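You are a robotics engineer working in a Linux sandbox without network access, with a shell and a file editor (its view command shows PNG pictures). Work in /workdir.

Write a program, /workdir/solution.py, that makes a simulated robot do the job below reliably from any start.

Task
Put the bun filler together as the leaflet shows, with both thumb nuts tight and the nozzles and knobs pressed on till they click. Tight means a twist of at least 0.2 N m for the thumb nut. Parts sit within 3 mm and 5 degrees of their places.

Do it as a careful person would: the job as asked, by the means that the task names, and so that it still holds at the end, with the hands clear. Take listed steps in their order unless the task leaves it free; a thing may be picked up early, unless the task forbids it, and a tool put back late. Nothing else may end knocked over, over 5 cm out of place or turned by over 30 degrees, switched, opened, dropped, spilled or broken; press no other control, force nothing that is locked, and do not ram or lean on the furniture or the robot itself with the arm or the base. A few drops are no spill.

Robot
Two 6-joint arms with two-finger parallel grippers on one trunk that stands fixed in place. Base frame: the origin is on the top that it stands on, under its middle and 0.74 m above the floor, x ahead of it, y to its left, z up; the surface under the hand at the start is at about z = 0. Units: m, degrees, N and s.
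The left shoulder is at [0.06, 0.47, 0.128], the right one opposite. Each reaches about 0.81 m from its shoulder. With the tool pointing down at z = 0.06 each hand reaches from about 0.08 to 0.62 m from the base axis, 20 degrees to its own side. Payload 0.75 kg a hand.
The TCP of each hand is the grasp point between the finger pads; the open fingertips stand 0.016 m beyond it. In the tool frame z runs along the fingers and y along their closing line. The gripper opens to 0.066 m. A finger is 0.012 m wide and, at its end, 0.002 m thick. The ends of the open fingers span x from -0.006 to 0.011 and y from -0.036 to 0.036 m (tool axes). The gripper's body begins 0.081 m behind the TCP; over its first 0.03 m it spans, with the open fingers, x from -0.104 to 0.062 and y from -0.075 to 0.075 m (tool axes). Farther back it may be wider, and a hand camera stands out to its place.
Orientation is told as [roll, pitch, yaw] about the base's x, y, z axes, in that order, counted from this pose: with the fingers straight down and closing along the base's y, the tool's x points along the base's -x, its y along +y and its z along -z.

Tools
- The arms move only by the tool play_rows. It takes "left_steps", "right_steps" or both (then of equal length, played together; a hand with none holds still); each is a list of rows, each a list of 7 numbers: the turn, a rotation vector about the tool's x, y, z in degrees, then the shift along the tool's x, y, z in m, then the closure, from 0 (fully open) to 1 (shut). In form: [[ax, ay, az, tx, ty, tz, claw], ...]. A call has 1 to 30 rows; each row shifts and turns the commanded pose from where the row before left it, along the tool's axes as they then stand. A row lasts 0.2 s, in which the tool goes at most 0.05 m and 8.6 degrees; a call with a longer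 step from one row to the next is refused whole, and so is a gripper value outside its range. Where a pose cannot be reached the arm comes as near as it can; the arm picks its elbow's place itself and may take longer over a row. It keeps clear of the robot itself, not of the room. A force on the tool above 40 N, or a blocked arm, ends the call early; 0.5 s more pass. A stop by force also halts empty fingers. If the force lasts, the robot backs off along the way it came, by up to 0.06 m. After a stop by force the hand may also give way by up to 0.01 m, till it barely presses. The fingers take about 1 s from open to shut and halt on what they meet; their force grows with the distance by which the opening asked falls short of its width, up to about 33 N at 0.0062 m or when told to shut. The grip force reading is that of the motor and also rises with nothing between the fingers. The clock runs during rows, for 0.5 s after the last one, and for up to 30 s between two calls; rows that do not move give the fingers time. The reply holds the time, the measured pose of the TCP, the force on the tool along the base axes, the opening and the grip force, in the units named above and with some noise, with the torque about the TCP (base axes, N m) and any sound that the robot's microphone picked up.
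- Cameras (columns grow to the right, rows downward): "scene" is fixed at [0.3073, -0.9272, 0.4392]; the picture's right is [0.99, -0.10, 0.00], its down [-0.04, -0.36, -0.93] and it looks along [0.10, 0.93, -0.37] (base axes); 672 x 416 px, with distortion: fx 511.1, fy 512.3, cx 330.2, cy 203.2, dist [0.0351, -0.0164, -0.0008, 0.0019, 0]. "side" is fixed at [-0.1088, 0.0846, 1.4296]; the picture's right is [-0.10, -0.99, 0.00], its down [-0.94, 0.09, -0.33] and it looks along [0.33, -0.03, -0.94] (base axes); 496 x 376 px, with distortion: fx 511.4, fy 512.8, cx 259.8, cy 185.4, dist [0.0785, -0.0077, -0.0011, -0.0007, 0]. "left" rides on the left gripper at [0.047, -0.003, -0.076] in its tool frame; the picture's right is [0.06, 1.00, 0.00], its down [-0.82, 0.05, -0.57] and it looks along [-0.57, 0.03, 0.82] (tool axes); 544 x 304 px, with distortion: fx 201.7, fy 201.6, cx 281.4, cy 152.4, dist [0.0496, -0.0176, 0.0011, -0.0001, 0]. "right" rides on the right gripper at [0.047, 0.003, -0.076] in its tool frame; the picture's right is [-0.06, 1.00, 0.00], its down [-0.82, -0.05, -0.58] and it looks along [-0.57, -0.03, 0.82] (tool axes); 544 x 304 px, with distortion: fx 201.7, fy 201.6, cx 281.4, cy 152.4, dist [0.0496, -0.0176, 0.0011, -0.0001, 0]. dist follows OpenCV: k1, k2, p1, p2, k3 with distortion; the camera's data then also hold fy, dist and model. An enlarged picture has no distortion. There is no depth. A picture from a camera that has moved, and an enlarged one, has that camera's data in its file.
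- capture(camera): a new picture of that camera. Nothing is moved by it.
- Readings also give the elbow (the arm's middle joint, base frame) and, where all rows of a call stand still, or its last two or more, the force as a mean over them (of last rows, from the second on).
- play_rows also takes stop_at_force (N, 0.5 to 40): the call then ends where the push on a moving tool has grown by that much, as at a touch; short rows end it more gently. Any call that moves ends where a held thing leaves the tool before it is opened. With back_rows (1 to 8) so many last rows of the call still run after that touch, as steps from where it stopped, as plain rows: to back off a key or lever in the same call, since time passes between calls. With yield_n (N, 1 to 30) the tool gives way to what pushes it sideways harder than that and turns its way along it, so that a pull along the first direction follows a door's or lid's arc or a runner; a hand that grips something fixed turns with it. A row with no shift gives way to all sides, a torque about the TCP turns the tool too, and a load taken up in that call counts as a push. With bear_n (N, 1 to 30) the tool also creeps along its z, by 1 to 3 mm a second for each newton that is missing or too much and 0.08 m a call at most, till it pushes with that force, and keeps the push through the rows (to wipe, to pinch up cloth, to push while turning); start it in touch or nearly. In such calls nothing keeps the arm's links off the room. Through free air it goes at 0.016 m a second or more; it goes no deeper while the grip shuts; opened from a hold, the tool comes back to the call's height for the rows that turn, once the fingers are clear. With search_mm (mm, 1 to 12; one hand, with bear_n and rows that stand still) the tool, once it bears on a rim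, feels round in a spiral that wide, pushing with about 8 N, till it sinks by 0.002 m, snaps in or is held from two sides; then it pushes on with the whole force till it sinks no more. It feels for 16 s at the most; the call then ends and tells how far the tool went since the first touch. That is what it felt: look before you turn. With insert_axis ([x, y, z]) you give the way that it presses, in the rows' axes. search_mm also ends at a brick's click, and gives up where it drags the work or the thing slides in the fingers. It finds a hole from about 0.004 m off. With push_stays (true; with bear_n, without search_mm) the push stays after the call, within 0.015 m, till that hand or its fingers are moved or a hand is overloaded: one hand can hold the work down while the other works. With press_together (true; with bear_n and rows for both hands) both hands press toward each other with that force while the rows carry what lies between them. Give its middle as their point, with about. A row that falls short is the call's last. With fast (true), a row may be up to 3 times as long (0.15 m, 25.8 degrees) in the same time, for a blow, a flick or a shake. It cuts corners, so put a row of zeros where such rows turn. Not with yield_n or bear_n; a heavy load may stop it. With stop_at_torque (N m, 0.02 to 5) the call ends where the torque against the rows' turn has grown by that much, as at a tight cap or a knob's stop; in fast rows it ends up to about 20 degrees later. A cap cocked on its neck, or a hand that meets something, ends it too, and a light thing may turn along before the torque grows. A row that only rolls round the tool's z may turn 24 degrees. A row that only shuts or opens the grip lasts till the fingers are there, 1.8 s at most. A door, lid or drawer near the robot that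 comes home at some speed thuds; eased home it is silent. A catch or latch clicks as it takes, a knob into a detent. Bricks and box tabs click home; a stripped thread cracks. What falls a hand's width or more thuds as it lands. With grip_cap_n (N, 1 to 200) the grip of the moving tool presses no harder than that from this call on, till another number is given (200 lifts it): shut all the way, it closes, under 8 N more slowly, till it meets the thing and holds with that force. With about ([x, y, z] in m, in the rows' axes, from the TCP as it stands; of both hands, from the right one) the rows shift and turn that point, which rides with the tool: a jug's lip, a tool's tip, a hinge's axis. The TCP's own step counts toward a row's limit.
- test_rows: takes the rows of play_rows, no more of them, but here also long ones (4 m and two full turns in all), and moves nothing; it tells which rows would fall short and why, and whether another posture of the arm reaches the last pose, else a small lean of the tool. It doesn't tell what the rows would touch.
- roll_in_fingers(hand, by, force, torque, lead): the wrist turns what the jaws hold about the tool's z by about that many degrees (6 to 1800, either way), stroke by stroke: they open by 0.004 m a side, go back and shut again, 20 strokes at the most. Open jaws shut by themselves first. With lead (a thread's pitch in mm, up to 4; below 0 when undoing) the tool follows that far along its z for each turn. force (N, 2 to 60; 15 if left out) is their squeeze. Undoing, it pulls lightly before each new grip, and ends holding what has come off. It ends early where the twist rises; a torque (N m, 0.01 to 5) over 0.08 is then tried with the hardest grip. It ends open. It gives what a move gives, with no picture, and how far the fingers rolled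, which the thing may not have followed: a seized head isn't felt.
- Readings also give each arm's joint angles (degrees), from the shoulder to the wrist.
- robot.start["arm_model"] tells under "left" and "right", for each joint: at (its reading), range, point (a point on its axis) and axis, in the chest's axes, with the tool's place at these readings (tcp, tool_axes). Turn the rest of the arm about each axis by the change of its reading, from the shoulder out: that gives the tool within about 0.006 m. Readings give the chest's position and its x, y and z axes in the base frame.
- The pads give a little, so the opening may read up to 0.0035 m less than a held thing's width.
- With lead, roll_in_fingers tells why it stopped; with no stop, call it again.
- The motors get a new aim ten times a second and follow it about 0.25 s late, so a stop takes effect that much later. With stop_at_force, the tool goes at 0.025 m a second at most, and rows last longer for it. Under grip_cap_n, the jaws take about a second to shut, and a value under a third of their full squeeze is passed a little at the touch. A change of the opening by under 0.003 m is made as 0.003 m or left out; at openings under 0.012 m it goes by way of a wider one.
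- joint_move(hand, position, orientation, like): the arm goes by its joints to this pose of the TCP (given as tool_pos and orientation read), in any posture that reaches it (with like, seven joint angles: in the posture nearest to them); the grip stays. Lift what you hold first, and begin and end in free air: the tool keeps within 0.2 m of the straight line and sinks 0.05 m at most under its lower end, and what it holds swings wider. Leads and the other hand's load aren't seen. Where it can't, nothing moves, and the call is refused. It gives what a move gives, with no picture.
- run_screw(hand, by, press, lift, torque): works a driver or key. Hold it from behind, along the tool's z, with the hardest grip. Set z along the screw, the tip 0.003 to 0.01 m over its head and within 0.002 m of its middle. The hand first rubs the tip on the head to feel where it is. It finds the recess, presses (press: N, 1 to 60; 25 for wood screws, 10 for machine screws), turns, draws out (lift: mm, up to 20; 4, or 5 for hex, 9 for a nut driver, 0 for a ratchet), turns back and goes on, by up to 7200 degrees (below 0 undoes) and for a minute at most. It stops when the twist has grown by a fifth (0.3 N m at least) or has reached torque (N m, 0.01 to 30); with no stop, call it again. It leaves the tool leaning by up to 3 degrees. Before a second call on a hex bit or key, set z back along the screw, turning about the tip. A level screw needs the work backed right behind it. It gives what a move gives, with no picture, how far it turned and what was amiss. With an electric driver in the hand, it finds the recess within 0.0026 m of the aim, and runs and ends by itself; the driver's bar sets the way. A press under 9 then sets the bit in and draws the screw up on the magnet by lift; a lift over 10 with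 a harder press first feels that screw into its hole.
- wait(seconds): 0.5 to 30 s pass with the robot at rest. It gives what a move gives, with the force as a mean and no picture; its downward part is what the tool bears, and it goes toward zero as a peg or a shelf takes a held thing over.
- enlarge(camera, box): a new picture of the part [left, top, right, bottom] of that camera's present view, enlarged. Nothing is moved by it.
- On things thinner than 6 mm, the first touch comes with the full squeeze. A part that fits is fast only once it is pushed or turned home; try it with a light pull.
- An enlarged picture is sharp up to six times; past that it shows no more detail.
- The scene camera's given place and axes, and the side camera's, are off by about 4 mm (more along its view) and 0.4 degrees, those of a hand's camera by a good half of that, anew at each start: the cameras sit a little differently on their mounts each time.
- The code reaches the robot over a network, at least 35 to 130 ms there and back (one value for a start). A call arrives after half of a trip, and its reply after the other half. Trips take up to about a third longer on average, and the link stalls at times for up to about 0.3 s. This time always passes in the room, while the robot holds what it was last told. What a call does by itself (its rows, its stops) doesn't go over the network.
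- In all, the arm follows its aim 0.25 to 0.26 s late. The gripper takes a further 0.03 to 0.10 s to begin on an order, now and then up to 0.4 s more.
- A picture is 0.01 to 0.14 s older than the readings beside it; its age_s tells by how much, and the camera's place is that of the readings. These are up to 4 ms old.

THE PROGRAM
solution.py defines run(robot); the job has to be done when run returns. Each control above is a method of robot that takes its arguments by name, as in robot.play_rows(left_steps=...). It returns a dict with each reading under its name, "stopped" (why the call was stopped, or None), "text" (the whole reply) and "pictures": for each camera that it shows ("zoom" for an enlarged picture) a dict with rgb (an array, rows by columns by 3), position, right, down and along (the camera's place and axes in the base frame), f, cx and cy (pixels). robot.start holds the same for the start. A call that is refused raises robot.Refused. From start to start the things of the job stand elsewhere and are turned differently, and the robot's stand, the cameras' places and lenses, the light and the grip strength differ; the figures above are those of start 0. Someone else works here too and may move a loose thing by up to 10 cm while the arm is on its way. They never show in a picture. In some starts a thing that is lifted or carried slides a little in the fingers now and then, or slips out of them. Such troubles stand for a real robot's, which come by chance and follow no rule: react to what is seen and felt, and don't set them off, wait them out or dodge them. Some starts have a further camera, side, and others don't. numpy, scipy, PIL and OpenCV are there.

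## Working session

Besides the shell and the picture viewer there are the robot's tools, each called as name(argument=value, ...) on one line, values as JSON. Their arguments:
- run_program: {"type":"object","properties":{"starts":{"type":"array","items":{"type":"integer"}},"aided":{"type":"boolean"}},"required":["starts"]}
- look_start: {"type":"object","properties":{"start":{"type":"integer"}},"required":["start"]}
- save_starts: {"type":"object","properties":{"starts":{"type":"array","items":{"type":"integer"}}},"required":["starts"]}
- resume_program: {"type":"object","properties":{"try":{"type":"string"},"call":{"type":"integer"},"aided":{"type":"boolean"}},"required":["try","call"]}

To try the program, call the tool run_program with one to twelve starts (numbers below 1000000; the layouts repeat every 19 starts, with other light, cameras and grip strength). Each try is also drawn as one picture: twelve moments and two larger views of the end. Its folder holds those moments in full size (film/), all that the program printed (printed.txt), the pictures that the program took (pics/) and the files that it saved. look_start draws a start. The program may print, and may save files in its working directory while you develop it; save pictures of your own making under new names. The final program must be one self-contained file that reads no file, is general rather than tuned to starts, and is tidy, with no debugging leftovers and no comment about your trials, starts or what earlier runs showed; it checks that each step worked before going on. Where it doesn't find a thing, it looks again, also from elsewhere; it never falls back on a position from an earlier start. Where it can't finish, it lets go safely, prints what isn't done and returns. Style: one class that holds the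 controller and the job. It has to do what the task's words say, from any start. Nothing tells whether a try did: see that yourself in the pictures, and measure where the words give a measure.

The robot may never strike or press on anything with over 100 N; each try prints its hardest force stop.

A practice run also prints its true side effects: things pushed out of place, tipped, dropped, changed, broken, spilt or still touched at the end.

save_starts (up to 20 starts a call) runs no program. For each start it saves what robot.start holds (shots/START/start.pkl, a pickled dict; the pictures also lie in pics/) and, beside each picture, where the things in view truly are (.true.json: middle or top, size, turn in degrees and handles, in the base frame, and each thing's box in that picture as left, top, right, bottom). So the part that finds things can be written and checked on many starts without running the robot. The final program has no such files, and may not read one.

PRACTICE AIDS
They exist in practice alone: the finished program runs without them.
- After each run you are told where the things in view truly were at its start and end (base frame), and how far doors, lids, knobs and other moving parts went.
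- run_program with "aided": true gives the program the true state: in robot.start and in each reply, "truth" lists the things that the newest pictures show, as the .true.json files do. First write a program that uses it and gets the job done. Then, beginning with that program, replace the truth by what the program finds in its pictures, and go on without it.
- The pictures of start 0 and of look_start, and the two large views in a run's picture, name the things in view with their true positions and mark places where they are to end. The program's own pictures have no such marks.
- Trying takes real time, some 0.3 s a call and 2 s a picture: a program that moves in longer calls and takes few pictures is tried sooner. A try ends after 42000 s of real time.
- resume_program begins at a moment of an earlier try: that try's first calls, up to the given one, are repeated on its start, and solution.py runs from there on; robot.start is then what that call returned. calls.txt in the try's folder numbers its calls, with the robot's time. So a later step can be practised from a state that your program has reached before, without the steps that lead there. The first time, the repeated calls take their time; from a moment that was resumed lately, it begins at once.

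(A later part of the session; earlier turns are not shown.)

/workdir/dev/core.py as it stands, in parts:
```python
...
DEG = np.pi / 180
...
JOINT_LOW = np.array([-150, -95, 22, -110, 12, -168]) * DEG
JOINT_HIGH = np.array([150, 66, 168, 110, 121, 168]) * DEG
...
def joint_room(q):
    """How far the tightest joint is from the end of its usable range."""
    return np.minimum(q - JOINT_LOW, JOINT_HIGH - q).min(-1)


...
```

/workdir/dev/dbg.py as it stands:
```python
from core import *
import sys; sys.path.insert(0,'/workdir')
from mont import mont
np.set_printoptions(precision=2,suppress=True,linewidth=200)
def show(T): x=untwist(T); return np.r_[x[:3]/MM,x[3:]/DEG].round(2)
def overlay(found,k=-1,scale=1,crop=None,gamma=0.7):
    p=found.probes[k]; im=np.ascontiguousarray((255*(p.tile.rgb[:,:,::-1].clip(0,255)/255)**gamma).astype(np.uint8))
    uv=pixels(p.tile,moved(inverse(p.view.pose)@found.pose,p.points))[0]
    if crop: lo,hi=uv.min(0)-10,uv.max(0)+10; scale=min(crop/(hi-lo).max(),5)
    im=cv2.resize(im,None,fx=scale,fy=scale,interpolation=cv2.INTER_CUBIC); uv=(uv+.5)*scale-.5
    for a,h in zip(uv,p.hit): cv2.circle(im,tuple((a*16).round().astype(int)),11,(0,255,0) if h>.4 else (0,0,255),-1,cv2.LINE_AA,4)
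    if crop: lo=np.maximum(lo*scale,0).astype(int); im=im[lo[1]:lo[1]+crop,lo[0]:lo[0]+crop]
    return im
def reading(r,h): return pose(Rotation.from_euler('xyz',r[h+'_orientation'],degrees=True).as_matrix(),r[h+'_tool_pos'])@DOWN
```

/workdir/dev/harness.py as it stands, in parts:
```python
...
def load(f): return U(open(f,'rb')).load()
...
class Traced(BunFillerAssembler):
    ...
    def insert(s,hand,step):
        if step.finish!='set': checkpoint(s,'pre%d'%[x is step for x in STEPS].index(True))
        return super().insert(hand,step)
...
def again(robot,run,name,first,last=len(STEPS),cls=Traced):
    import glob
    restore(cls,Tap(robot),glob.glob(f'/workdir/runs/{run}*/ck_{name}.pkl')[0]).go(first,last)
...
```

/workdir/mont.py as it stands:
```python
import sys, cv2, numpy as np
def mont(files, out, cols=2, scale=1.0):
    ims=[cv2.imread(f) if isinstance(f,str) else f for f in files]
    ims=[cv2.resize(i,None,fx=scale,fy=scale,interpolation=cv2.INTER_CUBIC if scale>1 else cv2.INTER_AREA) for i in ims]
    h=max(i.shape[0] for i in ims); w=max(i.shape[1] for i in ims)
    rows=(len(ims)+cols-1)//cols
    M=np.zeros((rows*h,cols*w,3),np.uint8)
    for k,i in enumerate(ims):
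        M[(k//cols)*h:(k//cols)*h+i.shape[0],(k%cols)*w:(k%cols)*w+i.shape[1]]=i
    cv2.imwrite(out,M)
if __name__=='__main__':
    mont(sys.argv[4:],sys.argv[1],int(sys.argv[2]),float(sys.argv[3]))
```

```bash
cd /workdir && cat > /tmp/room.py <<'EOF'
import glob,sys
from harness import *
for f in sorted(glob.glob('/workdir/runs/05[12]_*/ck_end.pkl')):
    st=load(f)['st']; r=[(joint_room(m['goal'])/DEG,m['held'],m['t'],int(np.minimum(m['goal']-JOINT_LOW,JOINT_HIGH-m['goal']).argmin())) for m in st['moves'] if m['held']]
    r.sort(key=lambda x:x[0]); print(f.split('/')[3],[(round(a,1),b,round(c),d) for a,b,c,d in r[:3]])
EOF
PYTHONPATH=dev:$PYTHONPATH python /tmp/room.py
```

```text
051_start25 [(np.float64(0.1), 'push bar', 1383, 2), (np.float64(5.8), 'push bar', 1385, 2), (np.float64(9.7), 'nozzle', 1591, 4)]
051_start26 [(np.float64(6.0), 'clamp plate', 699, 5), (np.float64(10.4), 'nozzle', 1685, 4), (np.float64(15.4), 'nozzle', 1595, 4)]
051_start28 [(np.float64(14.0), 'knob', 1334, 1), (np.float64(14.0), 'nozzle', 1400, 4), (np.float64(14.6), 'nozzle', 1488, 4)]
051_start30 [(np.float64(5.6), 'barrel', 465, 4), (np.float64(10.7), 'barrel', 463, 4), (np.float64(11.7), 'nozzle', 1397, 4)]
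051_start34 [(np.float64(12.6), 'knob', 1327, 1), (np.float64(13.8), 'nozzle', 1449, 4), (np.float64(14.1), 'knob', 1296, 1)]
051_start37 [(np.float64(13.2), 'nozzle', 1642, 4), (np.float64(17.0), 'nozzle', 1649, 4), (np.float64(17.8), 'rod guide', 1339, 2)]
051_start43 [(np.float64(9.8), 'nozzle', 1600, 4), (np.float64(10.7), 'nozzle', 1498, 4), (np.float64(20.3), 'knob', 1438, 2)]
051_start46 [(np.float64(13.6), 'nozzle', 1535, 4), (np.float64(14.0), 'nozzle', 1469, 4), (np.float64(14.6), 'nozzle', 1533, 4)]
052_start190 [(np.float64(12.9), 'thumb nut', 596, 4), (np.float64(16.9), 'knob', 1459, 4), (np.float64(18.6), 'nozzle', 1598, 4)]
052_start191 [(np.float64(11.2), 'nozzle', 1511, 4), (np.float64(11.9), 'nozzle', 1508, 4), (np.float64(13.4), 'clamp plate', 486, 2)]
052_start192 [(np.float64(-10.8), 'outlet valve', 479, 2), (np.float64(9.2), 'nozzle', 1603, 4), (np.float64(9.5), 'nozzle', 1698, 5)]
052_start193 [(np.float64(5.3), 'nozzle', 1382, 4), (np.float64(13.7), 'nozzle', 1472, 4), (np.float64(17.1), 'nozzle', 1478, 4)]
052_start194 [(np.float64(6.7), 'nozzle', 1592, 4), (np.float64(8.8), 'nozzle', 1686, 4), (np.float64(9.4), 'nozzle', 1589, 4)]
052_start195 [(np.float64(9.0), 'nozzle', 1535, 4), (np.float64(11.9), 'nozzle', 1434, 4), (np.float64(18.4), 'barrel', 439, 2)]
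052_start200 [(np.float64(-10.8), 'rod guide', 1354, 2), (np.float64(8.3), 'nozzle', 1603, 4), (np.float64(8.6), 'nozzle', 1703, 4)]
052_start202 [(np.float64(4.6), 'nozzle', 1526, 4), (np.float64(9.5), 'nozzle', 1449, 4), (np.float64(10.6), 'nozzle', 1447, 4)]
052_start203 [(np.float64(8.5), 'inlet valve', 309, 1), (np.float64(13.4), 'nozzle', 1452, 4), (np.float64(13.8), 'nozzle', 1537, 4)]
052_start204 [(np.float64(12.6), 'nozzle', 1558, 4), (np.float64(15.1), 'nozzle', 1556, 4), (np.float64(16.1), 'knob', 1474, 4)]
052_start206 [(np.float64(7.7), 'push bar', 305, 4), (np.float64(9.3), 'push bar', 297, 1), (np.float64(11.1), 'push bar', 303, 4)]
052_start207 [(np.float64(9.4), 'nozzle', 1605, 4), (np.float64(15.1), 'barrel', 563, 4), (np.float64(15.2), 'push bar', 1420, 1)]
```

```bash
cd /workdir && ./lg 052 200 | awk '{t=$2; sub(/s\]/,"",t); if (t+0>=1325 && t+0<=1400) print}' | cut -c1-200
```

```text
[928 1328s] measure_hold fit q0.77 e232 [0. -0.1 -0.1 0.2 0.2 -0.]
[928 1328s] measure_hold seek q0.77 e232 [0. -0.1 -0.1 0.2 0.2 -0.]
[928 1328s] hold [3.9 0.3 12.1] axis [-23.8 0.1] w 35.60
[928 1328s] measure_filler seek q0.39 e1539 [1.2 -0.2 -0.5 0.6 -0.4 0.7]
[928 1328s] measure_seat fit q0.26 e266 [-0.2 0.2 0. 0.9 0.7 0.]
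[929 1330s] settle True 1 [1.6 0.5 -0.6]
[931 1333s] settle True 2 [0.4 -0.5 -1.6]
[932 1334s] stir from [0.7 0.2 28.4] F [7.6, -9.8, 2.5]
[934 1339s] bear 9 [-1.2 2.2 0.1] [-2.2 -1.2 27.5] F [-5.3, 7.0, 9.7] 35.60
[935 1341s] bear 15 [-2. 4.3 -9.1] [-4.3 -2. 18.3] F [0.0, 2.4, 12.7] 35.10
[936 1342s] stir from [-1.4 -0. 18.] F [6.7, -7.7, 7.0]
[938 1347s] bear 9 [-0.3 2.1 1.2] [-2.1 -0.3 18.2] F [-1.2, 3.2, 10.4] 35.10
[939 1349s] bear 15 [-0.7 3. 0.9] [-3. -0.8 18.] F [-1.2, 3.9, 17.5] 35.10
[939 1349s] SINK False [-3. -0.8 18.] F [-1.2, 3.9, 17.5]
[942 1350s] measure_hold fit q0.28 e190 [1.1 -1.9 -1.8 -4.6 -2. -0.]
[942 1350s] measure_hold seek q0.59 e198 [1.1 -1.7 2.5 -13.2 -8.3 -0.]
[942 1350s] hold [4.1 0.2 9.7] axis [-8.2 -0.6] w 35.10
[942 1350s] measure_filler seek q0.44 e1017 [-0.1 0.8 0.1 -0.4 -0.1 -0.3]
[942 1350s] measure_seat fit q0.51 e110 [-0.9 -0.6 -0. 1.5 0.8 -0.]
[943 1354s] SINK True [-7.9 -5.4 0.9] F [6.7, -10.2, 21.5]
[949 1360s] PRESS 16 False 6:0.8,1.6,14.4/18 8:-2.1,5.7,-1.7/15 11:-1.5,5.6,-4.1/18 14:-2.0,6.1,-11.3/17 16:1.4,2.0,-1.1/15 0:1.3,1.9,-1.3/11
[955 1368s] measure_filler seek q0.45 e1407 [-0.5 -0.6 0.5 -0.1 0.6 0.4]
[955 1368s] placement fit q0.54 e240 [0. 0.5 4.4 1.4 -1.1 -0.]
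[955 1368s] placement seek q0.64 e217 [0.8 2.1 0. 3.6 -2.8 0.]
[955 1368s] PLACED rod guide [0.4 0.5 5.7 3.6 -2.8 0.] clicked False 
[959 1373s] measure_filler seek q0.51 e1151 [0.3 0.2 -0.8 0.5 -0.5 0.1]
[959 1373s] measure_seat fit q0.16 e237 [-0.3 -0.2 -0.1 0.3 -0. -0.]
[961 1376s] settle True 2 [0.2 1. -2.4]
[970 1386s] PRESS 24 False 6:-0.1,0.2,2.6/15 9:-0.3,0.3,2.7/12 12:-0.3,0.4,2.6/20 15:-0.4,0.7,2.7/18 18:-0.8,1.2,2.9/22 21:-0.8,1.2,2.9/20 24:-0.8,1.3,2.9/27 0:-0.0,-0.2,2.8/12
[975 1392s] measure_filler seek q0.46 e1474 [0.4 0.8 -0.5 0.1 -0.2 -0.4]
[975 1392s] placement fit q0.70 e238 [0.1 -0. 1. 0.1 0.2 0.]
[975 1392s] placement seek q0.70 e238 [0.1 -0. -3. 0.1 0.2 -0.]
[975 1392s] PLACED rod guide [0.1 -0.1 1.1 0.1 0.2 0.] clicked False 
[975 1392s] checkpoint 11
[975 1392s] STEP 12 rod guide
[975 1392s] PLAN rod guide [371. -237. -1.] right 15/15 cost 4.7 to seat 0s
[975 1392s] PICK rod guide right [371. -237. -1.] cost 4.65 slant 0.00 lean 15.00
[979 1400s] locate seek q0.72 e143 [1.7 1.3 2.1 0.2 -0.3 0.]
```

```bash
cd /workdir && ./lg 052 200 | grep -E "checkpoint (10|11)$"; cat > solution.py <<'EOF'
import sys; sys.path.insert(0,'/workdir/dev')
from harness import *
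def run(robot): again(robot,'052_start200','10',11,12)
EOF
ls runs/052_start200/dbg | awk -F_ '$1>=928 && $1<=943'
```

```text
[915 1309s] checkpoint 10
[975 1392s] checkpoint 11
0928_measure_filler_seek.jpg
0928_measure_hold_fit.jpg
0928_measure_hold_seek.jpg
0928_measure_seat_fit.jpg
0942_measure_filler_seek.jpg
0942_measure_hold_fit.jpg
0942_measure_hold_seek.jpg
0942_measure_seat_fit.jpg
```

```bash
cd /workdir && python mont.py /tmp/m.png 2 1 runs/052_start200/dbg/0928_measure_hold_seek.jpg runs/052_start200/dbg/0942_measure_hold_seek.jpg runs/052_start200/dbg/0942_measure_seat_fit.jpg runs/052_start200/dbg/0942_measure_hold_fit.jpg
```

```text
(no output)
```

View /tmp/m.png

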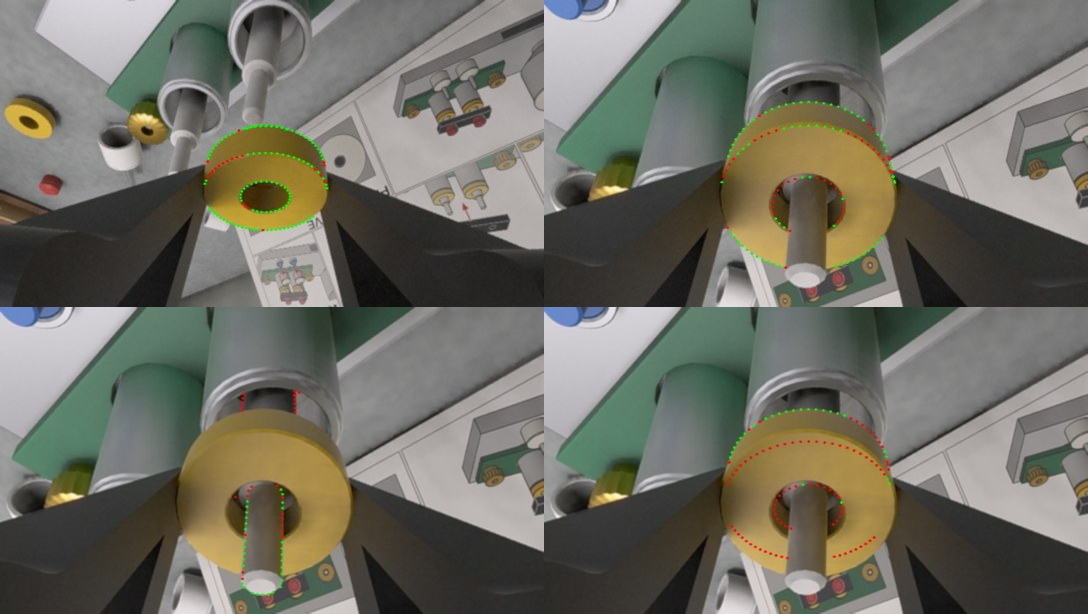

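resume_program(try="052_start200", call=915)

```text
start 200: the program ran to its end; ended at 1419 s after 83 calls; force stops 0; side effects: none; picture: runs/053_start200/film.png
truly, at the start (base frame, m): filler base middle [0.411, 0.035, 0.076], turned -91.0 degrees; inlet valve middle [0.398, 0.427, 0.011], turned -73.0 degrees; outlet valve middle [0.241, -0.051, 0.011], turned -150.0 degrees; pump barrel middle [0.354, 0.274, 0.035], turned -34.0 degrees; piston middle [0.254, -0.163, 0.044], turned -89.0 degrees; rod guide middle [0.364, -0.235, 0.008], turned -61.0 degrees; inlet valve middle [0.276, -0.219, 0.011], turned 147.0 degrees; outlet valve middle [0.221, 0.214, 0.011], turned 153.0 degrees; pump barrel middle [0.501, 0.299, 0.035], turned -175.0 degrees; piston middle [0.207, -0.242, 0.044], turned 44.0 degrees; rod guide middle [0.29, 0.044, 0.008], turned -83.0 degrees; clamp plate middle [0.245, 0.368, 0.005], turned 71.0 degrees; push bar middle [0.442, 0.318, 0.007], turned -91.0 degrees; hopper lid middle [0.633, 0.384, 0.018], turned 144.0 degrees; thumb nut middle [0.282, 0.188, 0.011], turned 45.0 degrees; nozzle middle [0.591, -0.211, 0.018], turned 21.0 degrees
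truly, at the end (base frame, m): filler base middle [0.411, 0.035, 0.076], turned -91.0 degrees; inlet valve middle [0.427, 0.003, 0.047], turned -120.0 degrees; outlet valve middle [0.37, -0.051, 0.047], turned -121.0 degrees; pump barrel middle [0.428, 0.002, 0.071], turned -50.0 degrees; piston middle [0.427, 0.002, 0.109], turned -90.0 degrees; rod guide middle [0.364, -0.235, 0.008], turned -61.0 degrees; outlet valve middle [0.372, 0.003, 0.047], turned 152.0 degrees; pump barrel middle [0.426, -0.052, 0.071], turned 90.0 degrees; piston middle [0.425, -0.052, 0.108], turned 32.0 degrees; rod guide middle [0.427, 0.002, 0.108], turned -63.0 degrees; clamp plate middle [0.426, -0.025, 0.048], turned -92.0 degrees; push bar middle [0.442, 0.318, 0.007], turned -91.0 degrees; hopper lid middle [0.633, 0.384, 0.018], turned 144.0 degrees; thumb nut middle [0.425, -0.11, 0.063], turned -22.0 degrees; nozzle middle [0.591, -0.211, 0.018], turned 21.0 degrees; thumb nut middle [0.429, 0.06, 0.063], turned -16.0 degrees
```

```bash
cd /workdir && ./lg 053 200 | cut -c1-200 | head -120
```

```text
[915 1309s] STEP 11 rod guide
[915 1309s] PLAN rod guide [297. 43. -2.] left 25/25 cost 6.4 to seat 0s
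[915 1309s] PLAN rod guide [371. -237. -1.] right 25/25 cost 7.1 to seat 0s
[915 1309s] PICK rod guide left [297. 43. -2.] cost 6.41 slant 0.00 lean 25.00
[919 1318s] locate seek q0.64 e141 [0.7 -0.7 1.2 -0.4 -0.4 0.]
[920 1320s] settle True 1 [0.9 0.3 0.3]
[921 1320s] locate seek q0.62 e133 [0.5 0.1 -0.2 -0.2 -0.7 0.]
[922 1321s] settle True 1 [0.4 -0.6 0.1]
[925 1324s] measure_hold fit q0.63 e117 [0.7 -0.6 -0. -1.2 -0.8 -0.]
[925 1324s] measure_hold seek q0.63 e116 [0.7 -0.6 -0. -1.2 -0.8 -0.]
[925 1324s] hold [3.6 0.3 11.7] axis [-23.8 -0.1] w 35.60
[928 1328s] measure_hold fit q0.76 e232 [0.1 -0.2 -0.2 0.2 0.1 -0.]
[928 1328s] measure_hold seek q0.76 e232 [0.1 -0.2 -0.2 0.1 0.1 0.]
[928 1328s] hold [3.4 0.3 12.] axis [-24. -0.1] w 35.60
[928 1328s] measure_filler seek q0.40 e1519 [0.9 -0.8 -0.1 0.5 -0.3 0.6]
[928 1328s] measure_seat fit q0.24 e262 [0. -0. -0. 0.2 0.1 0.]
[929 1330s] settle True 1 [1.2 -0.3 -1.2]
[931 1332s] settle True 2 [0. -0.3 -1.3]
[932 1334s] stir from [0.8 0.1 27.8] F [6.9, -9.4, 4.7]
[934 1338s] bear 9 [-1.2 2. 0.3] [-2. -1.2 27.1] F [-5.1, 6.0, 11.3] 35.60
[935 1340s] bear 15 [-2.7 4.7 -13.8] [-4.7 -2.8 13.] F [1.9, -1.8, 12.2] 34.80
[936 1342s] stir from [-1. 0.1 12.6] F [6.0, -8.5, 6.8]
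[938 1346s] SINK True [-0.1 1.3 2.4] F [3.0, -4.0, 14.1]
[944 1353s] PRESS 16 False 6:0.6,0.8,2.4/8 8:0.6,0.8,2.4/13 11:0.5,0.9,2.3/12 14:0.4,1.0,2.3/14 16:0.5,1.0,2.3/20 0:0.3,0.8,2.1/5
[950 1360s] measure_filler seek q0.42 e1496 [0.6 1.3 -0.6 0.6 -0.1 0.2]
[950 1360s] placement fit q0.66 e240 [-0.2 -0.7 5.1 -0.4 -0.2 -0.]
[950 1360s] placement seek q0.72 e258 [-0.8 -1.4 1.8 -1. -0.2 0.]
[950 1360s] PLACED rod guide [0.2 -0.3 4.5 -0.4 -0.2 -0.] clicked False 
[954 1364s] measure_filler seek q0.50 e1139 [-0.7 -0. 0.6 0.7 -0.2 0.6]
[954 1364s] measure_seat fit q0.29 e241 [-0.2 -0.3 -0.1 0.8 0.1 0.]
[957 1369s] settle True 3 [0.3 0.2 0.2]
[966 1379s] PRESS 24 False 6:0.3,-0.5,7.4/13 9:0.3,-0.5,7.5/20 12:0.1,-0.3,7.5/18 15:0.0,0.0,7.5/18 18:-0.5,0.9,7.7/20 21:-0.9,1.3,7.7/26 24:-1.2,1.7,7.9/28 0:0.0,-0.2,7.5/16
[971 1384s] measure_filler seek q0.49 e1473 [-0. 1.5 -0. 0.2 0.2 -0.6]
[971 1384s] placement fit q0.67 e240 [-0.1 -0.4 4.4 -0.6 -0.1 -0.]
[971 1384s] placement seek q0.69 e240 [-0.2 -1. 0.9 -0.9 -0.1 -0.]
[971 1384s] PLACED rod guide [0. -0.1 4.1 -0.6 -0.1 -0.] clicked False 
[975 1389s] measure_filler seek q0.50 e1199 [0.3 0.9 -0.6 0.6 -0.5 0.2]
[975 1389s] measure_seat fit q0.32 e235 [0.3 -0.4 -0. 0.8 0.7 -0.]
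[977 1392s] settle True 2 [0.3 0.1 -1.]
[988 1405s] PRESS 28 False 6:0.5,-0.9,8.5/16 9:0.5,-0.6,8.6/13 12:-0.2,0.4,8.8/15 14:-0.3,0.5,8.8/17 17:-0.3,0.6,8.8/19 20:-0.3,0.8,8.8/23 22:-0.5,1.2,8.8/22 25:-0.5,1.2,8.8/30 28:-0.4,1.3,8.7/34 0:2.
[993 1410s] measure_filler seek q0.49 e1472 [1.9 1.5 -1.9 0.3 -0.4 -0.4]
[993 1410s] placement fit q0.67 e238 [-0.5 0.1 1.2 0.3 -0.5 0.]
[993 1410s] placement seek q0.69 e238 [-0.9 -0. -2.5 0.2 -0.3 0.]
[993 1410s] PLACED rod guide [0. 0.2 0.7 0.3 -0.5 0.] clicked False 
[993 1410s] checkpoint 11
[993 1410s] DONE 12
[998 1419s] checkpoint end
```

```bash
cd /workdir && cp dev/traced_solution.py solution.py && cat solution.py
```

```text
import sys; sys.path.insert(0,'/workdir/dev')
from harness import *
def run(robot): Traced(Tap(robot)).go()
```

run_program(starts=[382,385,386,387,388,389,391,395,398,380,390,394])

```text
start 382: the program ran to its end; ended at 2863 s after 1703 calls; force stops 1, the hardest at 40 N; side effects: none; picture: runs/054_start382/film.png
truly, at the start (base frame, m): filler base middle [0.444, -0.091, 0.076], turned 84.0 degrees; inlet valve middle [0.361, 0.19, 0.011], turned -115.0 degrees; outlet valve middle [0.227, -0.109, 0.011], turned -44.0 degrees; pump barrel middle [0.322, -0.034, 0.035], turned 90.0 degrees; piston middle [0.378, -0.299, 0.044], turned -159.0 degrees; rod guide middle [0.153, -0.201, 0.008], turned 134.0 degrees; inlet valve middle [0.316, -0.152, 0.011], turned -35.0 degrees; outlet valve middle [0.433, -0.369, 0.011], turned -27.0 degrees; pump barrel middle [0.14, 0.161, 0.035], turned 97.0 degrees; piston middle [0.267, -0.182, 0.044], turned 15.0 degrees; rod guide middle [0.552, -0.323, 0.008], turned 123.0 degrees; clamp plate middle [0.225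, 0.343, 0.005], turned -46.0 degrees; push bar middle [0.436, 0.22, 0.007], turned 98.0 degrees; hopper lid middle [0.558, 0.269, 0.018], turned -29.0 degrees; thumb nut middle [0.285, -0.393, 0.011], turned -58.0 degrees; nozzle middle [0.122, -0.311, 0.018], turned -147.0 degrees
truly, at the end (base frame, m): filler base middle [0.444, -0.091, 0.076], turned 84.0 degrees; inlet valve middle [0.435, -0.002, 0.047], turned -120.0 degrees; outlet valve middle [0.485, -0.062, 0.047], turned -80.0 degrees; pump barrel middle [0.43, -0.056, 0.071], turned 84.0 degrees; piston middle [0.378, -0.299, 0.044], turned -159.0 degrees; rod guide middle [0.153, -0.201, 0.008], turned 134.0 degrees; inlet valve middle [0.43, -0.055, 0.047], turned -92.0 degrees; outlet valve middle [0.492, -0.009, 0.048], turned -4.0 degrees; pump barrel middle [0.435, -0.002, 0.071], turned 120.0 degrees; piston middle [0.267, -0.182, 0.044], turned 15.0 degrees; rod guide middle [0.552, -0.323, 0.008], turned 123.0 degrees; clamp plate middle [0.432, -0.03, 0.048], turned -96.0 degrees; push bar middle [0.436, 0.22, 0.007], turned 98.0 degrees; hopper lid middle [0.558, 0.269, 0.018], turned -29.0 degrees; thumb nut middle [0.266, -0.337, 0.014], turned -119.0 degrees; nozzle middle [0.122, -0.311, 0.018], turned -147.0 degrees
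Setback: the thumb nut is not between the fingers
Setback: no thumb nut is to be seen
Setback: no thumb nut is to be seen
Setback: no thumb nut is to be seen
Setback: no thumb nut is to be seen
Setback: no thumb nut is to be seen
Setback: no thumb nut is to be seen
Setback: no thumb nut is to be seen
Setback: no thumb nut is to be seen
Setback: no thumb nut is to be seen
Setback: no thumb nut is to be seen
Setback: the left arm has met something on its way
Setback: no thumb nut is to be seen
Setback: no thumb nut is to be seen
Setback: no thumb nut is to be seen
FAILED 8

start 385: the program ran to its end; ended at 1664 s after 1172 calls; force stops 0; side effects: none; picture: runs/054_start385/film.png
truly, at the start (base frame, m): filler base middle [0.38, -0.033, 0.076], turned -94.0 degrees; inlet valve middle [0.154, 0.005, 0.011], turned -145.0 degrees; outlet valve middle [0.378, 0.269, 0.011], turned 176.0 degrees; pump barrel middle [0.268, 0.364, 0.035], turned -159.0 degrees; piston middle [0.48, -0.294, 0.044], turned 78.0 degrees; rod guide middle [0.497, -0.156, 0.008], turned 106.0 degrees; inlet valve middle [0.186, 0.052, 0.011], turned 104.0 degrees; outlet valve middle [0.256, 0.091, 0.011], turned 81.0 degrees; pump barrel middle [0.354, 0.196, 0.035], turned -122.0 degrees; piston middle [0.402, -0.389, 0.044], turned 156.0 degrees; rod guide middle [0.495, -0.418, 0.008], turned 90.0 degrees; clamp plate middle [0.142, 0.208, 0.005], turned -124.0 degrees; push bar middle [0.412, 0.349, 0.007], turned 78.0 degrees; hopper lid middle [0.617, 0.266, 0.018], turned 71.0 degrees; thumb nut middle [0.304, -0.37, 0.011], turned -21.0 degrees; nozzle middle [0.251, -0.194, 0.018], turned 25.0 degrees
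truly, at the end (base frame, m): filler base middle [0.38, -0.033, 0.076], turned -94.0 degrees; inlet valve middle [0.396, -0.067, 0.047], turned 152.0 degrees; outlet valve middle [0.337, -0.117, 0.047], turned 113.0 degrees; pump barrel middle [0.395, -0.066, 0.071], turned 138.0 degrees; piston middle [0.392, -0.121, 0.108], turned 103.0 degrees; rod guide middle [0.395, -0.067, 0.108], turned 132.0 degrees; inlet valve middle [0.392, -0.12, 0.047], turned 71.0 degrees; outlet valve middle [0.339, -0.064, 0.047], turned 65.0 degrees; pump barrel middle [0.392, -0.121, 0.071], turned 174.0 degrees; rod guide middle [0.392, -0.121, 0.108], turned 132.0 degrees; clamp plate middle [0.394, -0.093, 0.048], turned -93.0 degrees; push bar middle [0.394, -0.093, 0.135], turned 86.0 degrees; hopper lid middle [0.392, 0.078, 0.161], turned 37.0 degrees; thumb nut middle [0.388, -0.179, 0.063], turned 17.0 degrees; nozzle middle [0.34, -0.063, 0.07], turned -87.0 degrees; thumb nut middle [0.399, -0.009, 0.063], turned -71.0 degrees

start 386: the program ran to its end; ended at 1689 s after 1308 calls; force stops 0; side effects: none; picture: runs/054_start386/film.png
truly, at the start (base frame, m): filler base middle [0.408, 0.063, 0.076], turned -88.0 degrees; inlet valve middle [0.308, 0.159, 0.011], turned -166.0 degrees; outlet valve middle [0.25, 0.097, 0.011], turned -103.0 degrees; pump barrel middle [0.691, 0.32, 0.035], turned 154.0 degrees; piston middle [0.457, -0.249, 0.044], turned 101.0 degrees; rod guide middle [0.3, -0.029, 0.008], turned -100.0 degrees; inlet valve middle [0.234, 0.179, 0.011], turned -164.0 degrees; outlet valve middle [0.504, 0.077, 0.011], turned 103.0 degrees; pump barrel middle [0.421, 0.28, 0.035], turned -68.0 degrees; piston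 middle [0.105, -0.104, 0.044], turned -47.0 degrees; rod guide middle [0.4, -0.232, 0.008], turned 102.0 degrees; clamp plate middle [0.27, 0.414, 0.005], turned 67.0 degrees; push bar middle [0.528, 0.296, 0.007], turned -172.0 degrees; hopper lid middle [0.477, 0.406, 0.018], turned -153.0 degrees; thumb nut middle [0.254, -0.143, 0.011], turned -67.0 degrees; nozzle middle [0.584, -0.258, 0.018], turned 155.0 degrees
truly, at the end (base frame, m): filler base middle [0.408, 0.064, 0.076], turned -88.0 degrees; inlet valve middle [0.429, -0.022, 0.048], turned -179.0 degrees; outlet valve middle [0.371, 0.029, 0.047], turned -100.0 degrees; pump barrel middle [0.428, -0.023, 0.071], turned 81.0 degrees; piston middle [0.428, -0.022, 0.108], turned 125.0 degrees; rod guide middle [0.425, 0.033, 0.108], turned -98.0 degrees; inlet valve middle [0.426, 0.032, 0.047], turned -146.0 degrees; outlet valve middle [0.372, -0.024, 0.047], turned 61.0 degrees; pump barrel middle [0.426, 0.032, 0.071], turned -68.0 degrees; piston middle [0.425, 0.033, 0.108], turned 38.0 degrees; rod guide middle [0.428, -0.022, 0.108], turned 121.0 degrees; clamp plate middle [0.427, 0.005, 0.048], turned -87.0 degrees; push bar middle [0.425, 0.005, 0.135], turned 93.0 degrees; hopper lid middle [0.408, 0.175, 0.161], turned 179.0 degrees; thumb nut middle [0.431, -0.081, 0.063], turned -81.0 degrees; nozzle middle [0.371, -0.026, 0.071], turned 34.0 degrees

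start 387: the program ran to its end; ended at 2205 s after 1552 calls; force stops 0; side effects: none; picture: runs/054_start387/film.png
truly, at the start (base frame, m): filler base middle [0.366, -0.009, 0.076], turned -87.0 degrees; inlet valve middle [0.485, 0.109, 0.011], turned 51.0 degrees; outlet valve middle [0.494, 0.155, 0.011], turned 61.0 degrees; pump barrel middle [0.164, 0.005, 0.035], turned -72.0 degrees; piston middle [0.256, -0.175, 0.044], turned -114.0 degrees; rod guide middle [0.477, -0.404, 0.008], turned -159.0 degrees; inlet valve middle [0.327, -0.221, 0.011], turned 8.0 degrees; outlet valve middle [0.155, 0.123, 0.011], turned 133.0 degrees; pump barrel middle [0.452, 0.427, 0.035], turned 98.0 degrees; piston middle [0.212, -0.233, 0.044], turned -167.0 degrees; rod guide middle [0.304, -0.363, 0.008], turned -134.0 degrees; clamp plate middle [0.217, 0.28, 0.005], turned 22.0 degrees; push bar middle [0.39, 0.257, 0.007], turned 146.0 degrees; hopper lid middle [0.548, 0.313, 0.018], turned -38.0 degrees; thumb nut middle [0.124, -0.258, 0.011], turned -112.0 degrees; nozzle middle [0.138, -0.161, 0.018], turned 142.0 degrees
truly, at the end (base frame, m): filler base middle [0.366, -0.009, 0.076], turned -87.0 degrees; inlet valve middle [0.388, -0.095, 0.047], turned -68.0 degrees; outlet valve middle [0.331, -0.098, 0.047], turned -12.0 degrees; pump barrel middle [0.385, -0.042, 0.071], turned -100.0 degrees; piston middle [0.387, -0.095, 0.108], turned -122.0 degrees; rod guide middle [0.384, -0.042, 0.108], turned -125.0 degrees; outlet valve middle [0.33, -0.045, 0.047], turned 152.0 degrees; pump barrel middle [0.387, -0.095, 0.071], turned 12.0 degrees; piston middle [0.385, -0.042, 0.108], turned 176.0 degrees; rod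 guide middle [0.387, -0.095, 0.108], turned -116.0 degrees; clamp plate middle [0.387, -0.068, 0.048], turned -87.0 degrees; push bar middle [0.387, -0.068, 0.135], turned 93.0 degrees; hopper lid middle [0.366, 0.104, 0.161], turned -161.0 degrees; thumb nut middle [0.382, 0.017, 0.063], turned -100.0 degrees; nozzle middle [0.332, -0.098, 0.07], turned -47.0 degrees; thumb nut middle [0.391, -0.153, 0.063], turned 5.0 degrees
Setback: the inlet valve is not where it was
Setback: the lid does not go in
Setback: the lid does not go in
Setback: the filler's base is not where it was

start 388: the program ran to its end; ended at 1945 s after 1255 calls; force stops 0; side effects: none; picture: runs/054_start388/film.png
truly, at the start (base frame, m): filler base middle [0.379, -0.04, 0.076], turned -89.0 degrees; inlet valve middle [0.492, 0.069, 0.011], turned -17.0 degrees; outlet valve middle [0.201, -0.121, 0.011], turned 171.0 degrees; pump barrel middle [0.512, 0.365, 0.035], turned -136.0 degrees; piston middle [0.483, -0.286, 0.044], turned 58.0 degrees; rod guide middle [0.251, -0.056, 0.008], turned -27.0 degrees; inlet valve middle [0.322, 0.217, 0.011], turned 60.0 degrees; outlet valve middle [0.254, 0.054, 0.011], turned 158.0 degrees; pump barrel middle [0.367, 0.378, 0.035], turned 77.0 degrees; piston middle [0.62, -0.378, 0.044], turned -43.0 degrees; rod guide middle [0.12, -0.156, 0.008], turned -126.0 degrees; clamp plate middle [0.192, 0.289, 0.005], turned 67.0 degrees; push bar middle [0.442, 0.217, 0.007], turned 128.0 degrees; hopper lid middle [0.606, 0.205, 0.018], turned -113.0 degrees; thumb nut middle [0.297, -0.459, 0.011], turned 20.0 degrees; nozzle middle [0.401, -0.272, 0.018], turned -41.0 degrees
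truly, at the end (base frame, m): filler base middle [0.379, -0.04, 0.076], turned -89.0 degrees; inlet valve middle [0.398, -0.127, 0.047], turned -92.0 degrees; outlet valve middle [0.341, -0.074, 0.047], turned 142.0 degrees; pump barrel middle [0.397, -0.127, 0.071], turned 149.0 degrees; piston middle [0.396, -0.073, 0.108], turned 77.0 degrees; rod guide middle [0.396, -0.127, 0.108], turned -40.0 degrees; inlet valve middle [0.397, -0.072, 0.047], turned -44.0 degrees; outlet valve middle [0.341, -0.128, 0.047], turned 146.0 degrees; pump barrel middle [0.396, -0.073, 0.071], turned -12.0 degrees; piston middle [0.397, -0.128, 0.108], turned -11.0 degrees; rod guide middle [0.396, -0.074, 0.108], turned -150.0 degrees; clamp plate middle [0.397, -0.101, 0.048], turned 91.0 degrees; push bar middle [0.397, -0.1, 0.135], turned 90.0 degrees; hopper lid middle [0.383, 0.073, 0.161], turned -127.0 degrees; thumb nut middle [0.398, -0.185, 0.063], turned 86.0 degrees; nozzle middle [0.341, -0.073, 0.07], turned -135.0 degrees

start 389: the program ran to its end; ended at 1615 s after 1166 calls; force stops 0; side effects: none; picture: runs/054_start389/film.png
truly, at the start (base frame, m): filler base middle [0.394, 0.083, 0.076], turned -89.0 degrees; inlet valve middle [0.236, 0.073, 0.011], turned -97.0 degrees; outlet valve middle [0.293, -0.221, 0.011], turned 155.0 degrees; pump barrel middle [0.286, 0.32, 0.035], turned 15.0 degrees; piston middle [0.243, -0.022, 0.044], turned 33.0 degrees; rod guide middle [0.494, -0.162, 0.008], turned -110.0 degrees; inlet valve middle [0.506, 0.233, 0.011], turned -97.0 degrees; outlet valve middle [0.285, 0.054, 0.011], turned -119.0 degrees; pump barrel middle [0.341, 0.411, 0.035], turned 154.0 degrees; piston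 middle [0.219, -0.329, 0.044], turned -70.0 degrees; rod guide middle [0.259, -0.115, 0.008], turned -126.0 degrees; clamp plate middle [0.137, 0.224, 0.005], turned 44.0 degrees; push bar middle [0.415, 0.371, 0.007], turned -86.0 degrees; hopper lid middle [0.578, 0.336, 0.018], turned -72.0 degrees; thumb nut middle [0.188, -0.253, 0.011], turned -76.0 degrees; nozzle middle [0.447, -0.275, 0.018], turned -109.0 degrees
truly, at the end (base frame, m): filler base middle [0.394, 0.083, 0.076], turned -89.0 degrees; inlet valve middle [0.412, 0.05, 0.047], turned -81.0 degrees; outlet valve middle [0.357, -0.005, 0.047], turned 171.0 degrees; pump barrel middle [0.412, -0.004, 0.071], turned -30.0 degrees; piston middle [0.412, 0.05, 0.108], turned 57.0 degrees; rod guide middle [0.413, -0.004, 0.108], turned -90.0 degrees; inlet valve middle [0.413, -0.004, 0.047], turned -51.0 degrees; outlet valve middle [0.357, 0.049, 0.047], turned -117.0 degrees; pump barrel middle [0.412, 0.049, 0.071], turned 120.0 degrees; piston middle [0.412, -0.004, 0.108], turned -107.0 degrees; rod guide middle [0.413, 0.05, 0.108], turned -92.0 degrees; clamp plate middle [0.412, 0.023, 0.048], turned 91.0 degrees; push bar middle [0.412, 0.023, 0.135], turned -89.0 degrees; hopper lid middle [0.397, 0.195, 0.161], turned -85.0 degrees; thumb nut middle [0.411, 0.108, 0.063], turned 83.0 degrees; nozzle middle [0.356, 0.049, 0.07], turned -49.0 degrees
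Setback: the push bar has shifted too far in the fingers

start 391: the program ran to its end; ended at 1641 s after 1182 calls; force stops 0; side effects: none; picture: runs/054_start391/film.png
truly, at the start (base frame, m): filler base middle [0.348, 0.02, 0.076], turned -90.0 degrees; inlet valve middle [0.192, 0.071, 0.011], turned 22.0 degrees; outlet valve middle [0.11, 0.016, 0.011], turned 6.0 degrees; pump barrel middle [0.308, 0.264, 0.035], turned -34.0 degrees; piston middle [0.392, -0.257, 0.044], turned -138.0 degrees; rod guide middle [0.419, -0.362, 0.008], turned 1.0 degrees; inlet valve middle [0.24, -0.031, 0.011], turned -48.0 degrees; outlet valve middle [0.451, -0.151, 0.011], turned 55.0 degrees; pump barrel middle [0.403, 0.383, 0.035], turned 115.0 degrees; piston middle [0.149, -0.307, 0.044], turned 67.0 degrees; rod guide middle [0.148, -0.153, 0.008], turned -108.0 degrees; clamp plate middle [0.227, 0.271, 0.005], turned -93.0 degrees; push bar middle [0.122, 0.152, 0.007], turned 84.0 degrees; hopper lid middle [0.532, 0.273, 0.018], turned -11.0 degrees; thumb nut middle [0.26, -0.222, 0.011], turned 135.0 degrees; nozzle middle [0.456, 0.07, 0.018], turned -87.0 degrees
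truly, at the end (base frame, m): filler base middle [0.348, 0.02, 0.076], turned -90.0 degrees; inlet valve middle [0.366, -0.067, 0.048], turned 7.0 degrees; outlet valve middle [0.31, -0.067, 0.047], turned 96.0 degrees; pump barrel middle [0.364, -0.067, 0.071], turned -60.0 degrees; piston middle [0.364, -0.013, 0.108], turned -109.0 degrees; rod guide middle [0.364, -0.067, 0.108], turned 44.0 degrees; inlet valve middle [0.365, -0.014, 0.047], turned -47.0 degrees; outlet valve middle [0.309, -0.013, 0.047], turned 55.0 degrees; pump barrel middle [0.365, -0.013, 0.071], turned 74.0 degrees; piston middle [0.364, -0.067, 0.108], turned 114.0 degrees; rod guide middle [0.364, -0.013, 0.108], turned -124.0 degrees; clamp plate middle [0.365, -0.039, 0.048], turned -90.0 degrees; push bar middle [0.364, -0.04, 0.135], turned 89.0 degrees; hopper lid middle [0.353, 0.132, 0.161], turned -41.0 degrees; thumb nut middle [0.365, 0.045, 0.063], turned 169.0 degrees; nozzle middle [0.309, -0.067, 0.07], turned 68.0 degrees

start 395: the program ran to its end; ended at 1971 s after 1459 calls; force stops 11, the hardest at 40 N; side effects: none; picture: runs/054_start395/film.png
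truly, at the start (base frame, m): filler base middle [0.398, -0.03, 0.076], turned -90.0 degrees; inlet valve middle [0.213, -0.082, 0.011], turned -26.0 degrees; outlet valve middle [0.256, -0.064, 0.011], turned 71.0 degrees; pump barrel middle [0.256, 0.114, 0.035], turned -77.0 degrees; piston middle [0.244, -0.181, 0.044], turned 4.0 degrees; rod guide middle [0.521, -0.413, 0.008], turned -122.0 degrees; inlet valve middle [0.325, -0.354, 0.011], turned -81.0 degrees; outlet valve middle [0.258, 0.01, 0.011], turned 113.0 degrees; pump barrel middle [0.494, 0.199, 0.035], turned -130.0 degrees; piston middle [0.28, -0.243, 0.044], turned 5.0 degrees; rod guide middle [0.137, -0.088, 0.008], turned 172.0 degrees; clamp plate middle [0.307, 0.347, 0.005], turned 21.0 degrees; push bar middle [0.346, 0.202, 0.007], turned 169.0 degrees; hopper lid middle [0.518, 0.351, 0.018], turned -103.0 degrees; thumb nut middle [0.278, -0.122, 0.011], turned 0.0 degrees; nozzle middle [0.263, -0.406, 0.018], turned 82.0 degrees
truly, at the end (base frame, m): filler base middle [0.395, -0.033, 0.076], turned -91.0 degrees; inlet valve middle [0.412, -0.066, 0.047], turned -57.0 degrees; outlet valve middle [0.356, -0.064, 0.047], turned 55.0 degrees; pump barrel middle [0.412, -0.066, 0.071], turned -106.0 degrees; piston middle [0.412, -0.122, 0.109], turned -10.0 degrees; rod guide middle [0.412, -0.121, 0.108], turned -72.0 degrees; inlet valve middle [0.411, -0.119, 0.047], turned -67.0 degrees; outlet valve middle [0.355, -0.119, 0.047], turned 97.0 degrees; pump barrel middle [0.411, -0.12, 0.071], turned 168.0 degrees; piston middle [0.414, -0.066, 0.115], turned 10.0 degrees; rod guide middle [0.413, -0.066, 0.108], turned 164.0 degrees; clamp plate middle [0.411, -0.093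, 0.048], turned -91.0 degrees; push bar middle [0.403, -0.098, 0.134], turned 114.0 degrees; hopper lid middle [0.401, 0.079, 0.161], turned -136.0 degrees; thumb nut middle [0.41, -0.178, 0.063], turned 36.0 degrees; nozzle middle [0.354, -0.065, 0.071], turned -130.0 degrees
Setback: the right arm has met something on its way
Setback: the right arm has met something on its way
Setback: the right arm has met something on its way
Setback: the right arm has met something on its way
Setback: the right arm has met something on its way
Setback: the right arm has met something on its way
Setback: the right arm has met something on its way
Setback: the right arm has met something on its way
Setback: the right arm has met something on its way
Setback: the right arm has met something on its way
Setback: the right arm has met something on its way
Setback: the nozzle does not go in
Setback: the nozzle does not go in

start 398: the program ran to its end; ended at 1690 s after 1225 calls; force stops 0; side effects: none; picture: runs/054_start398/film.png
truly, at the start (base frame, m): filler base middle [0.392, -0.021, 0.076], turned -89.0 degrees; inlet valve middle [0.101, -0.012, 0.011], turned 78.0 degrees; outlet valve middle [0.292, 0.041, 0.011], turned 119.0 degrees; pump barrel middle [0.248, -0.02, 0.035], turned -179.0 degrees; piston middle [0.186, -0.328, 0.044], turned -178.0 degrees; rod guide middle [0.132, -0.291, 0.008], turned -9.0 degrees; inlet valve middle [0.145, -0.062, 0.011], turned -94.0 degrees; outlet valve middle [0.289, 0.156, 0.011], turned 4.0 degrees; pump barrel middle [0.342, 0.307, 0.035], turned -101.0 degrees; piston middle [0.427, -0.258, 0.044], turned -48.0 degrees; rod guide middle [0.205, -0.251, 0.008], turned 23.0 degrees; clamp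 plate middle [0.141, 0.117, 0.005], turned -17.0 degrees; push bar middle [0.461, 0.235, 0.007], turned 17.0 degrees; hopper lid middle [0.634, 0.25, 0.018], turned -87.0 degrees; thumb nut middle [0.282, -0.135, 0.011], turned -162.0 degrees; nozzle middle [0.529, -0.398, 0.018], turned -73.0 degrees
truly, at the end (base frame, m): filler base middle [0.392, -0.021, 0.076], turned -89.0 degrees; inlet valve middle [0.411, -0.107, 0.047], turned 94.0 degrees; outlet valve middle [0.354, -0.054, 0.047], turned 103.0 degrees; pump barrel middle [0.41, -0.055, 0.071], turned 171.0 degrees; piston middle [0.41, -0.108, 0.108], turned -125.0 degrees; rod guide middle [0.41, -0.108, 0.108], turned -40.0 degrees; inlet valve middle [0.41, -0.053, 0.047], turned -125.0 degrees; outlet valve middle [0.354, -0.108, 0.047], turned -27.0 degrees; pump barrel middle [0.41, -0.108, 0.071], turned -163.0 degrees; piston middle [0.41, -0.055, 0.108], turned -34.0 degrees; rod guide middle [0.409, -0.055, 0.108], turned 21.0 degrees; clamp plate middle [0.41, -0.081, 0.048], turned -90.0 degrees; push bar middle [0.41, -0.081, 0.135], turned -89.0 degrees; hopper lid middle [0.397, 0.09, 0.161], turned -118.0 degrees; thumb nut middle [0.411, -0.166, 0.063], turned -161.0 degrees; nozzle middle [0.354, -0.109, 0.07], turned -178.0 degrees
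Setback: the clamp plate is not between the fingers
Setback: the nozzle is not between the fingers
Setback: the nozzle is not where it was

start 380: the program ran to its end; ended at 1716 s after 1265 calls; force stops 0; side effects: none; picture: runs/054_start380/film.png
truly, at the start (base frame, m): filler base middle [0.404, 0.005, 0.076], turned -90.0 degrees; inlet valve middle [0.282, 0.111, 0.011], turned -2.0 degrees; outlet valve middle [0.475, -0.188, 0.011], turned 172.0 degrees; pump barrel middle [0.193, 0.233, 0.035], turned -137.0 degrees; piston middle [0.638, -0.284, 0.044], turned 81.0 degrees; rod guide middle [0.469, -0.263, 0.008], turned 119.0 degrees; inlet valve middle [0.323, -0.285, 0.011], turned 68.0 degrees; outlet valve middle [0.444, -0.332, 0.011], turned -169.0 degrees; pump barrel middle [0.245, 0.395, 0.035], turned -36.0 degrees; piston middle [0.156, -0.262, 0.044], turned -156.0 degrees; rod guide middle [0.513, -0.074, 0.008], turned -97.0 degrees; clamp plate middle [0.17, 0.075, 0.005], turned 67.0 degrees; push bar middle [0.381, 0.266, 0.007], turned -153.0 degrees; hopper lid middle [0.585, 0.338, 0.018], turned 109.0 degrees; thumb nut middle [0.34, -0.228, 0.011], turned 26.0 degrees; nozzle middle [0.169, -0.168, 0.018], turned 114.0 degrees
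truly, at the end (base frame, m): filler base middle [0.404, 0.005, 0.076], turned -90.0 degrees; inlet valve middle [0.422, -0.082, 0.047], turned -33.0 degrees; pump barrel middle [0.421, -0.029, 0.071], turned -135.0 degrees; piston middle [0.422, -0.083, 0.108], turned 103.0 degrees; rod guide middle [0.421, -0.029, 0.108], turned 149.0 degrees; inlet valve middle [0.422, -0.029, 0.047], turned 84.0 degrees; outlet valve middle [0.366, -0.029, 0.047], turned -126.0 degrees; pump barrel middle [0.422, -0.083, 0.071], turned -80.0 degrees; piston middle [0.421, -0.029, 0.108], turned -168.0 degrees; rod guide middle [0.421, -0.083, 0.108], turned -84.0 degrees; clamp plate middle [0.422, -0.056, 0.048], turned 90.0 degrees; push bar middle [0.421, -0.056, 0.135], turned 91.0 degrees; hopper lid middle [0.408, 0.117, 0.161], turned 79.0 degrees; thumb nut middle [0.421, 0.03, 0.063], turned 81.0 degrees; nozzle middle [0.366, -0.083, 0.07], turned -149.0 degrees; thumb nut middle [0.422, -0.14, 0.063], turned 112.0 degrees

start 390: the program ran to its end; ended at 1931 s after 1355 calls; force stops 0; side effects: none; picture: runs/054_start390/film.png
truly, at the start (base frame, m): filler base middle [0.411, 0.035, 0.076], turned -91.0 degrees; inlet valve middle [0.398, 0.427, 0.011], turned -73.0 degrees; outlet valve middle [0.241, -0.051, 0.011], turned -150.0 degrees; pump barrel middle [0.354, 0.274, 0.035], turned -34.0 degrees; piston middle [0.254, -0.163, 0.044], turned -89.0 degrees; rod guide middle [0.364, -0.236, 0.008], turned -61.0 degrees; inlet valve middle [0.276, -0.219, 0.011], turned 147.0 degrees; outlet valve middle [0.221, 0.214, 0.011], turned 153.0 degrees; pump barrel middle [0.501, 0.299, 0.035], turned -175.0 degrees; piston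 middle [0.207, -0.242, 0.044], turned 44.0 degrees; rod guide middle [0.29, 0.043, 0.008], turned -83.0 degrees; clamp plate middle [0.245, 0.368, 0.005], turned 71.0 degrees; push bar middle [0.442, 0.318, 0.007], turned -91.0 degrees; hopper lid middle [0.633, 0.384, 0.018], turned 144.0 degrees; thumb nut middle [0.282, 0.188, 0.011], turned 45.0 degrees; nozzle middle [0.591, -0.212, 0.018], turned 21.0 degrees
truly, at the end (base frame, m): filler base middle [0.411, 0.035, 0.076], turned -91.0 degrees; inlet valve middle [0.427, 0.002, 0.047], turned -120.0 degrees; outlet valve middle [0.372, 0.003, 0.047], turned -136.0 degrees; pump barrel middle [0.427, 0.002, 0.071], turned -49.0 degrees; piston middle [0.427, 0.002, 0.108], turned -89.0 degrees; rod guide middle [0.426, -0.053, 0.108], turned -48.0 degrees; outlet valve middle [0.37, -0.051, 0.047], turned 140.0 degrees; pump barrel middle [0.426, -0.053, 0.071], turned 92.0 degrees; piston middle [0.426, -0.053, 0.108], turned 31.0 degrees; rod guide middle [0.426, 0.002, 0.108], turned -68.0 degrees; clamp plate middle [0.428, -0.026, 0.048], turned -91.0 degrees; push bar middle [0.426, -0.026, 0.135], turned -92.0 degrees; hopper lid middle [0.417, 0.147, 0.161], turned 112.0 degrees; thumb nut middle [0.425, -0.11, 0.063], turned 4.0 degrees; nozzle middle [0.371, -0.051, 0.07], turned 20.0 degrees; thumb nut middle [0.429, 0.06, 0.063], turned -41.0 degrees
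Setback: the outlet valve is not where it was

start 394: the program ran to its end; ended at 1708 s after 1237 calls; force stops 0; side effects: none; picture: runs/054_start394/film.png
truly, at the start (base frame, m): filler base middle [0.391, 0.032, 0.076], turned -88.0 degrees; inlet valve middle [0.495, -0.059, 0.011], turned 11.0 degrees; outlet valve middle [0.195, 0.184, 0.011], turned -111.0 degrees; pump barrel middle [0.574, 0.329, 0.035], turned -143.0 degrees; piston middle [0.396, -0.201, 0.044], turned -105.0 degrees; rod guide middle [0.293, -0.181, 0.008], turned -178.0 degrees; inlet valve middle [0.446, 0.238, 0.011], turned -130.0 degrees; outlet valve middle [0.247, -0.033, 0.011], turned -155.0 degrees; pump barrel middle [0.096, 0.046, 0.035], turned 45.0 degrees; piston middle [0.35, -0.284, 0.044], turned -118.0 degrees; rod guide middle [0.163, -0.319, 0.008], turned -149.0 degrees; clamp plate middle [0.267, 0.255, 0.005], turned -93.0 degrees; push bar middle [0.434, 0.395, 0.007], turned -151.0 degrees; hopper lid middle [0.53, 0.225, 0.018], turned -90.0 degrees; thumb nut middle [0.257, -0.095, 0.011], turned 131.0 degrees; nozzle middle [0.375, -0.425, 0.018], turned 107.0 degrees
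truly, at the end (base frame, m): filler base middle [0.391, 0.032, 0.076], turned -88.0 degrees; inlet valve middle [0.409, 0.0, 0.047], turned 41.0 degrees; outlet valve middle [0.355, -0.056, 0.047], turned -106.0 degrees; pump barrel middle [0.409, -0.001, 0.071], turned 173.0 degrees; piston middle [0.412, -0.054, 0.108], turned -100.0 degrees; rod guide middle [0.409, -0.001, 0.108], turned -157.0 degrees; inlet valve middle [0.412, -0.055, 0.047], turned 113.0 degrees; outlet valve middle [0.353, -0.002, 0.047], turned -152.0 degrees; pump barrel middle [0.411, -0.054, 0.071], turned -13.0 degrees; piston middle [0.409, -0.001, 0.108], turned -100.0 degrees; rod guide middle [0.411, -0.054, 0.108], turned -89.0 degrees; clamp plate middle [0.41, -0.026, 0.048], turned -87.0 degrees; push bar middle [0.411, -0.027, 0.135], turned 94.0 degrees; hopper lid middle [0.391, 0.145, 0.161], turned -102.0 degrees; thumb nut middle [0.407, 0.058, 0.063], turned -49.0 degrees; nozzle middle [0.353, -0.002, 0.071], turned -108.0 degrees
Setback: the outlet valve is not where it was
```

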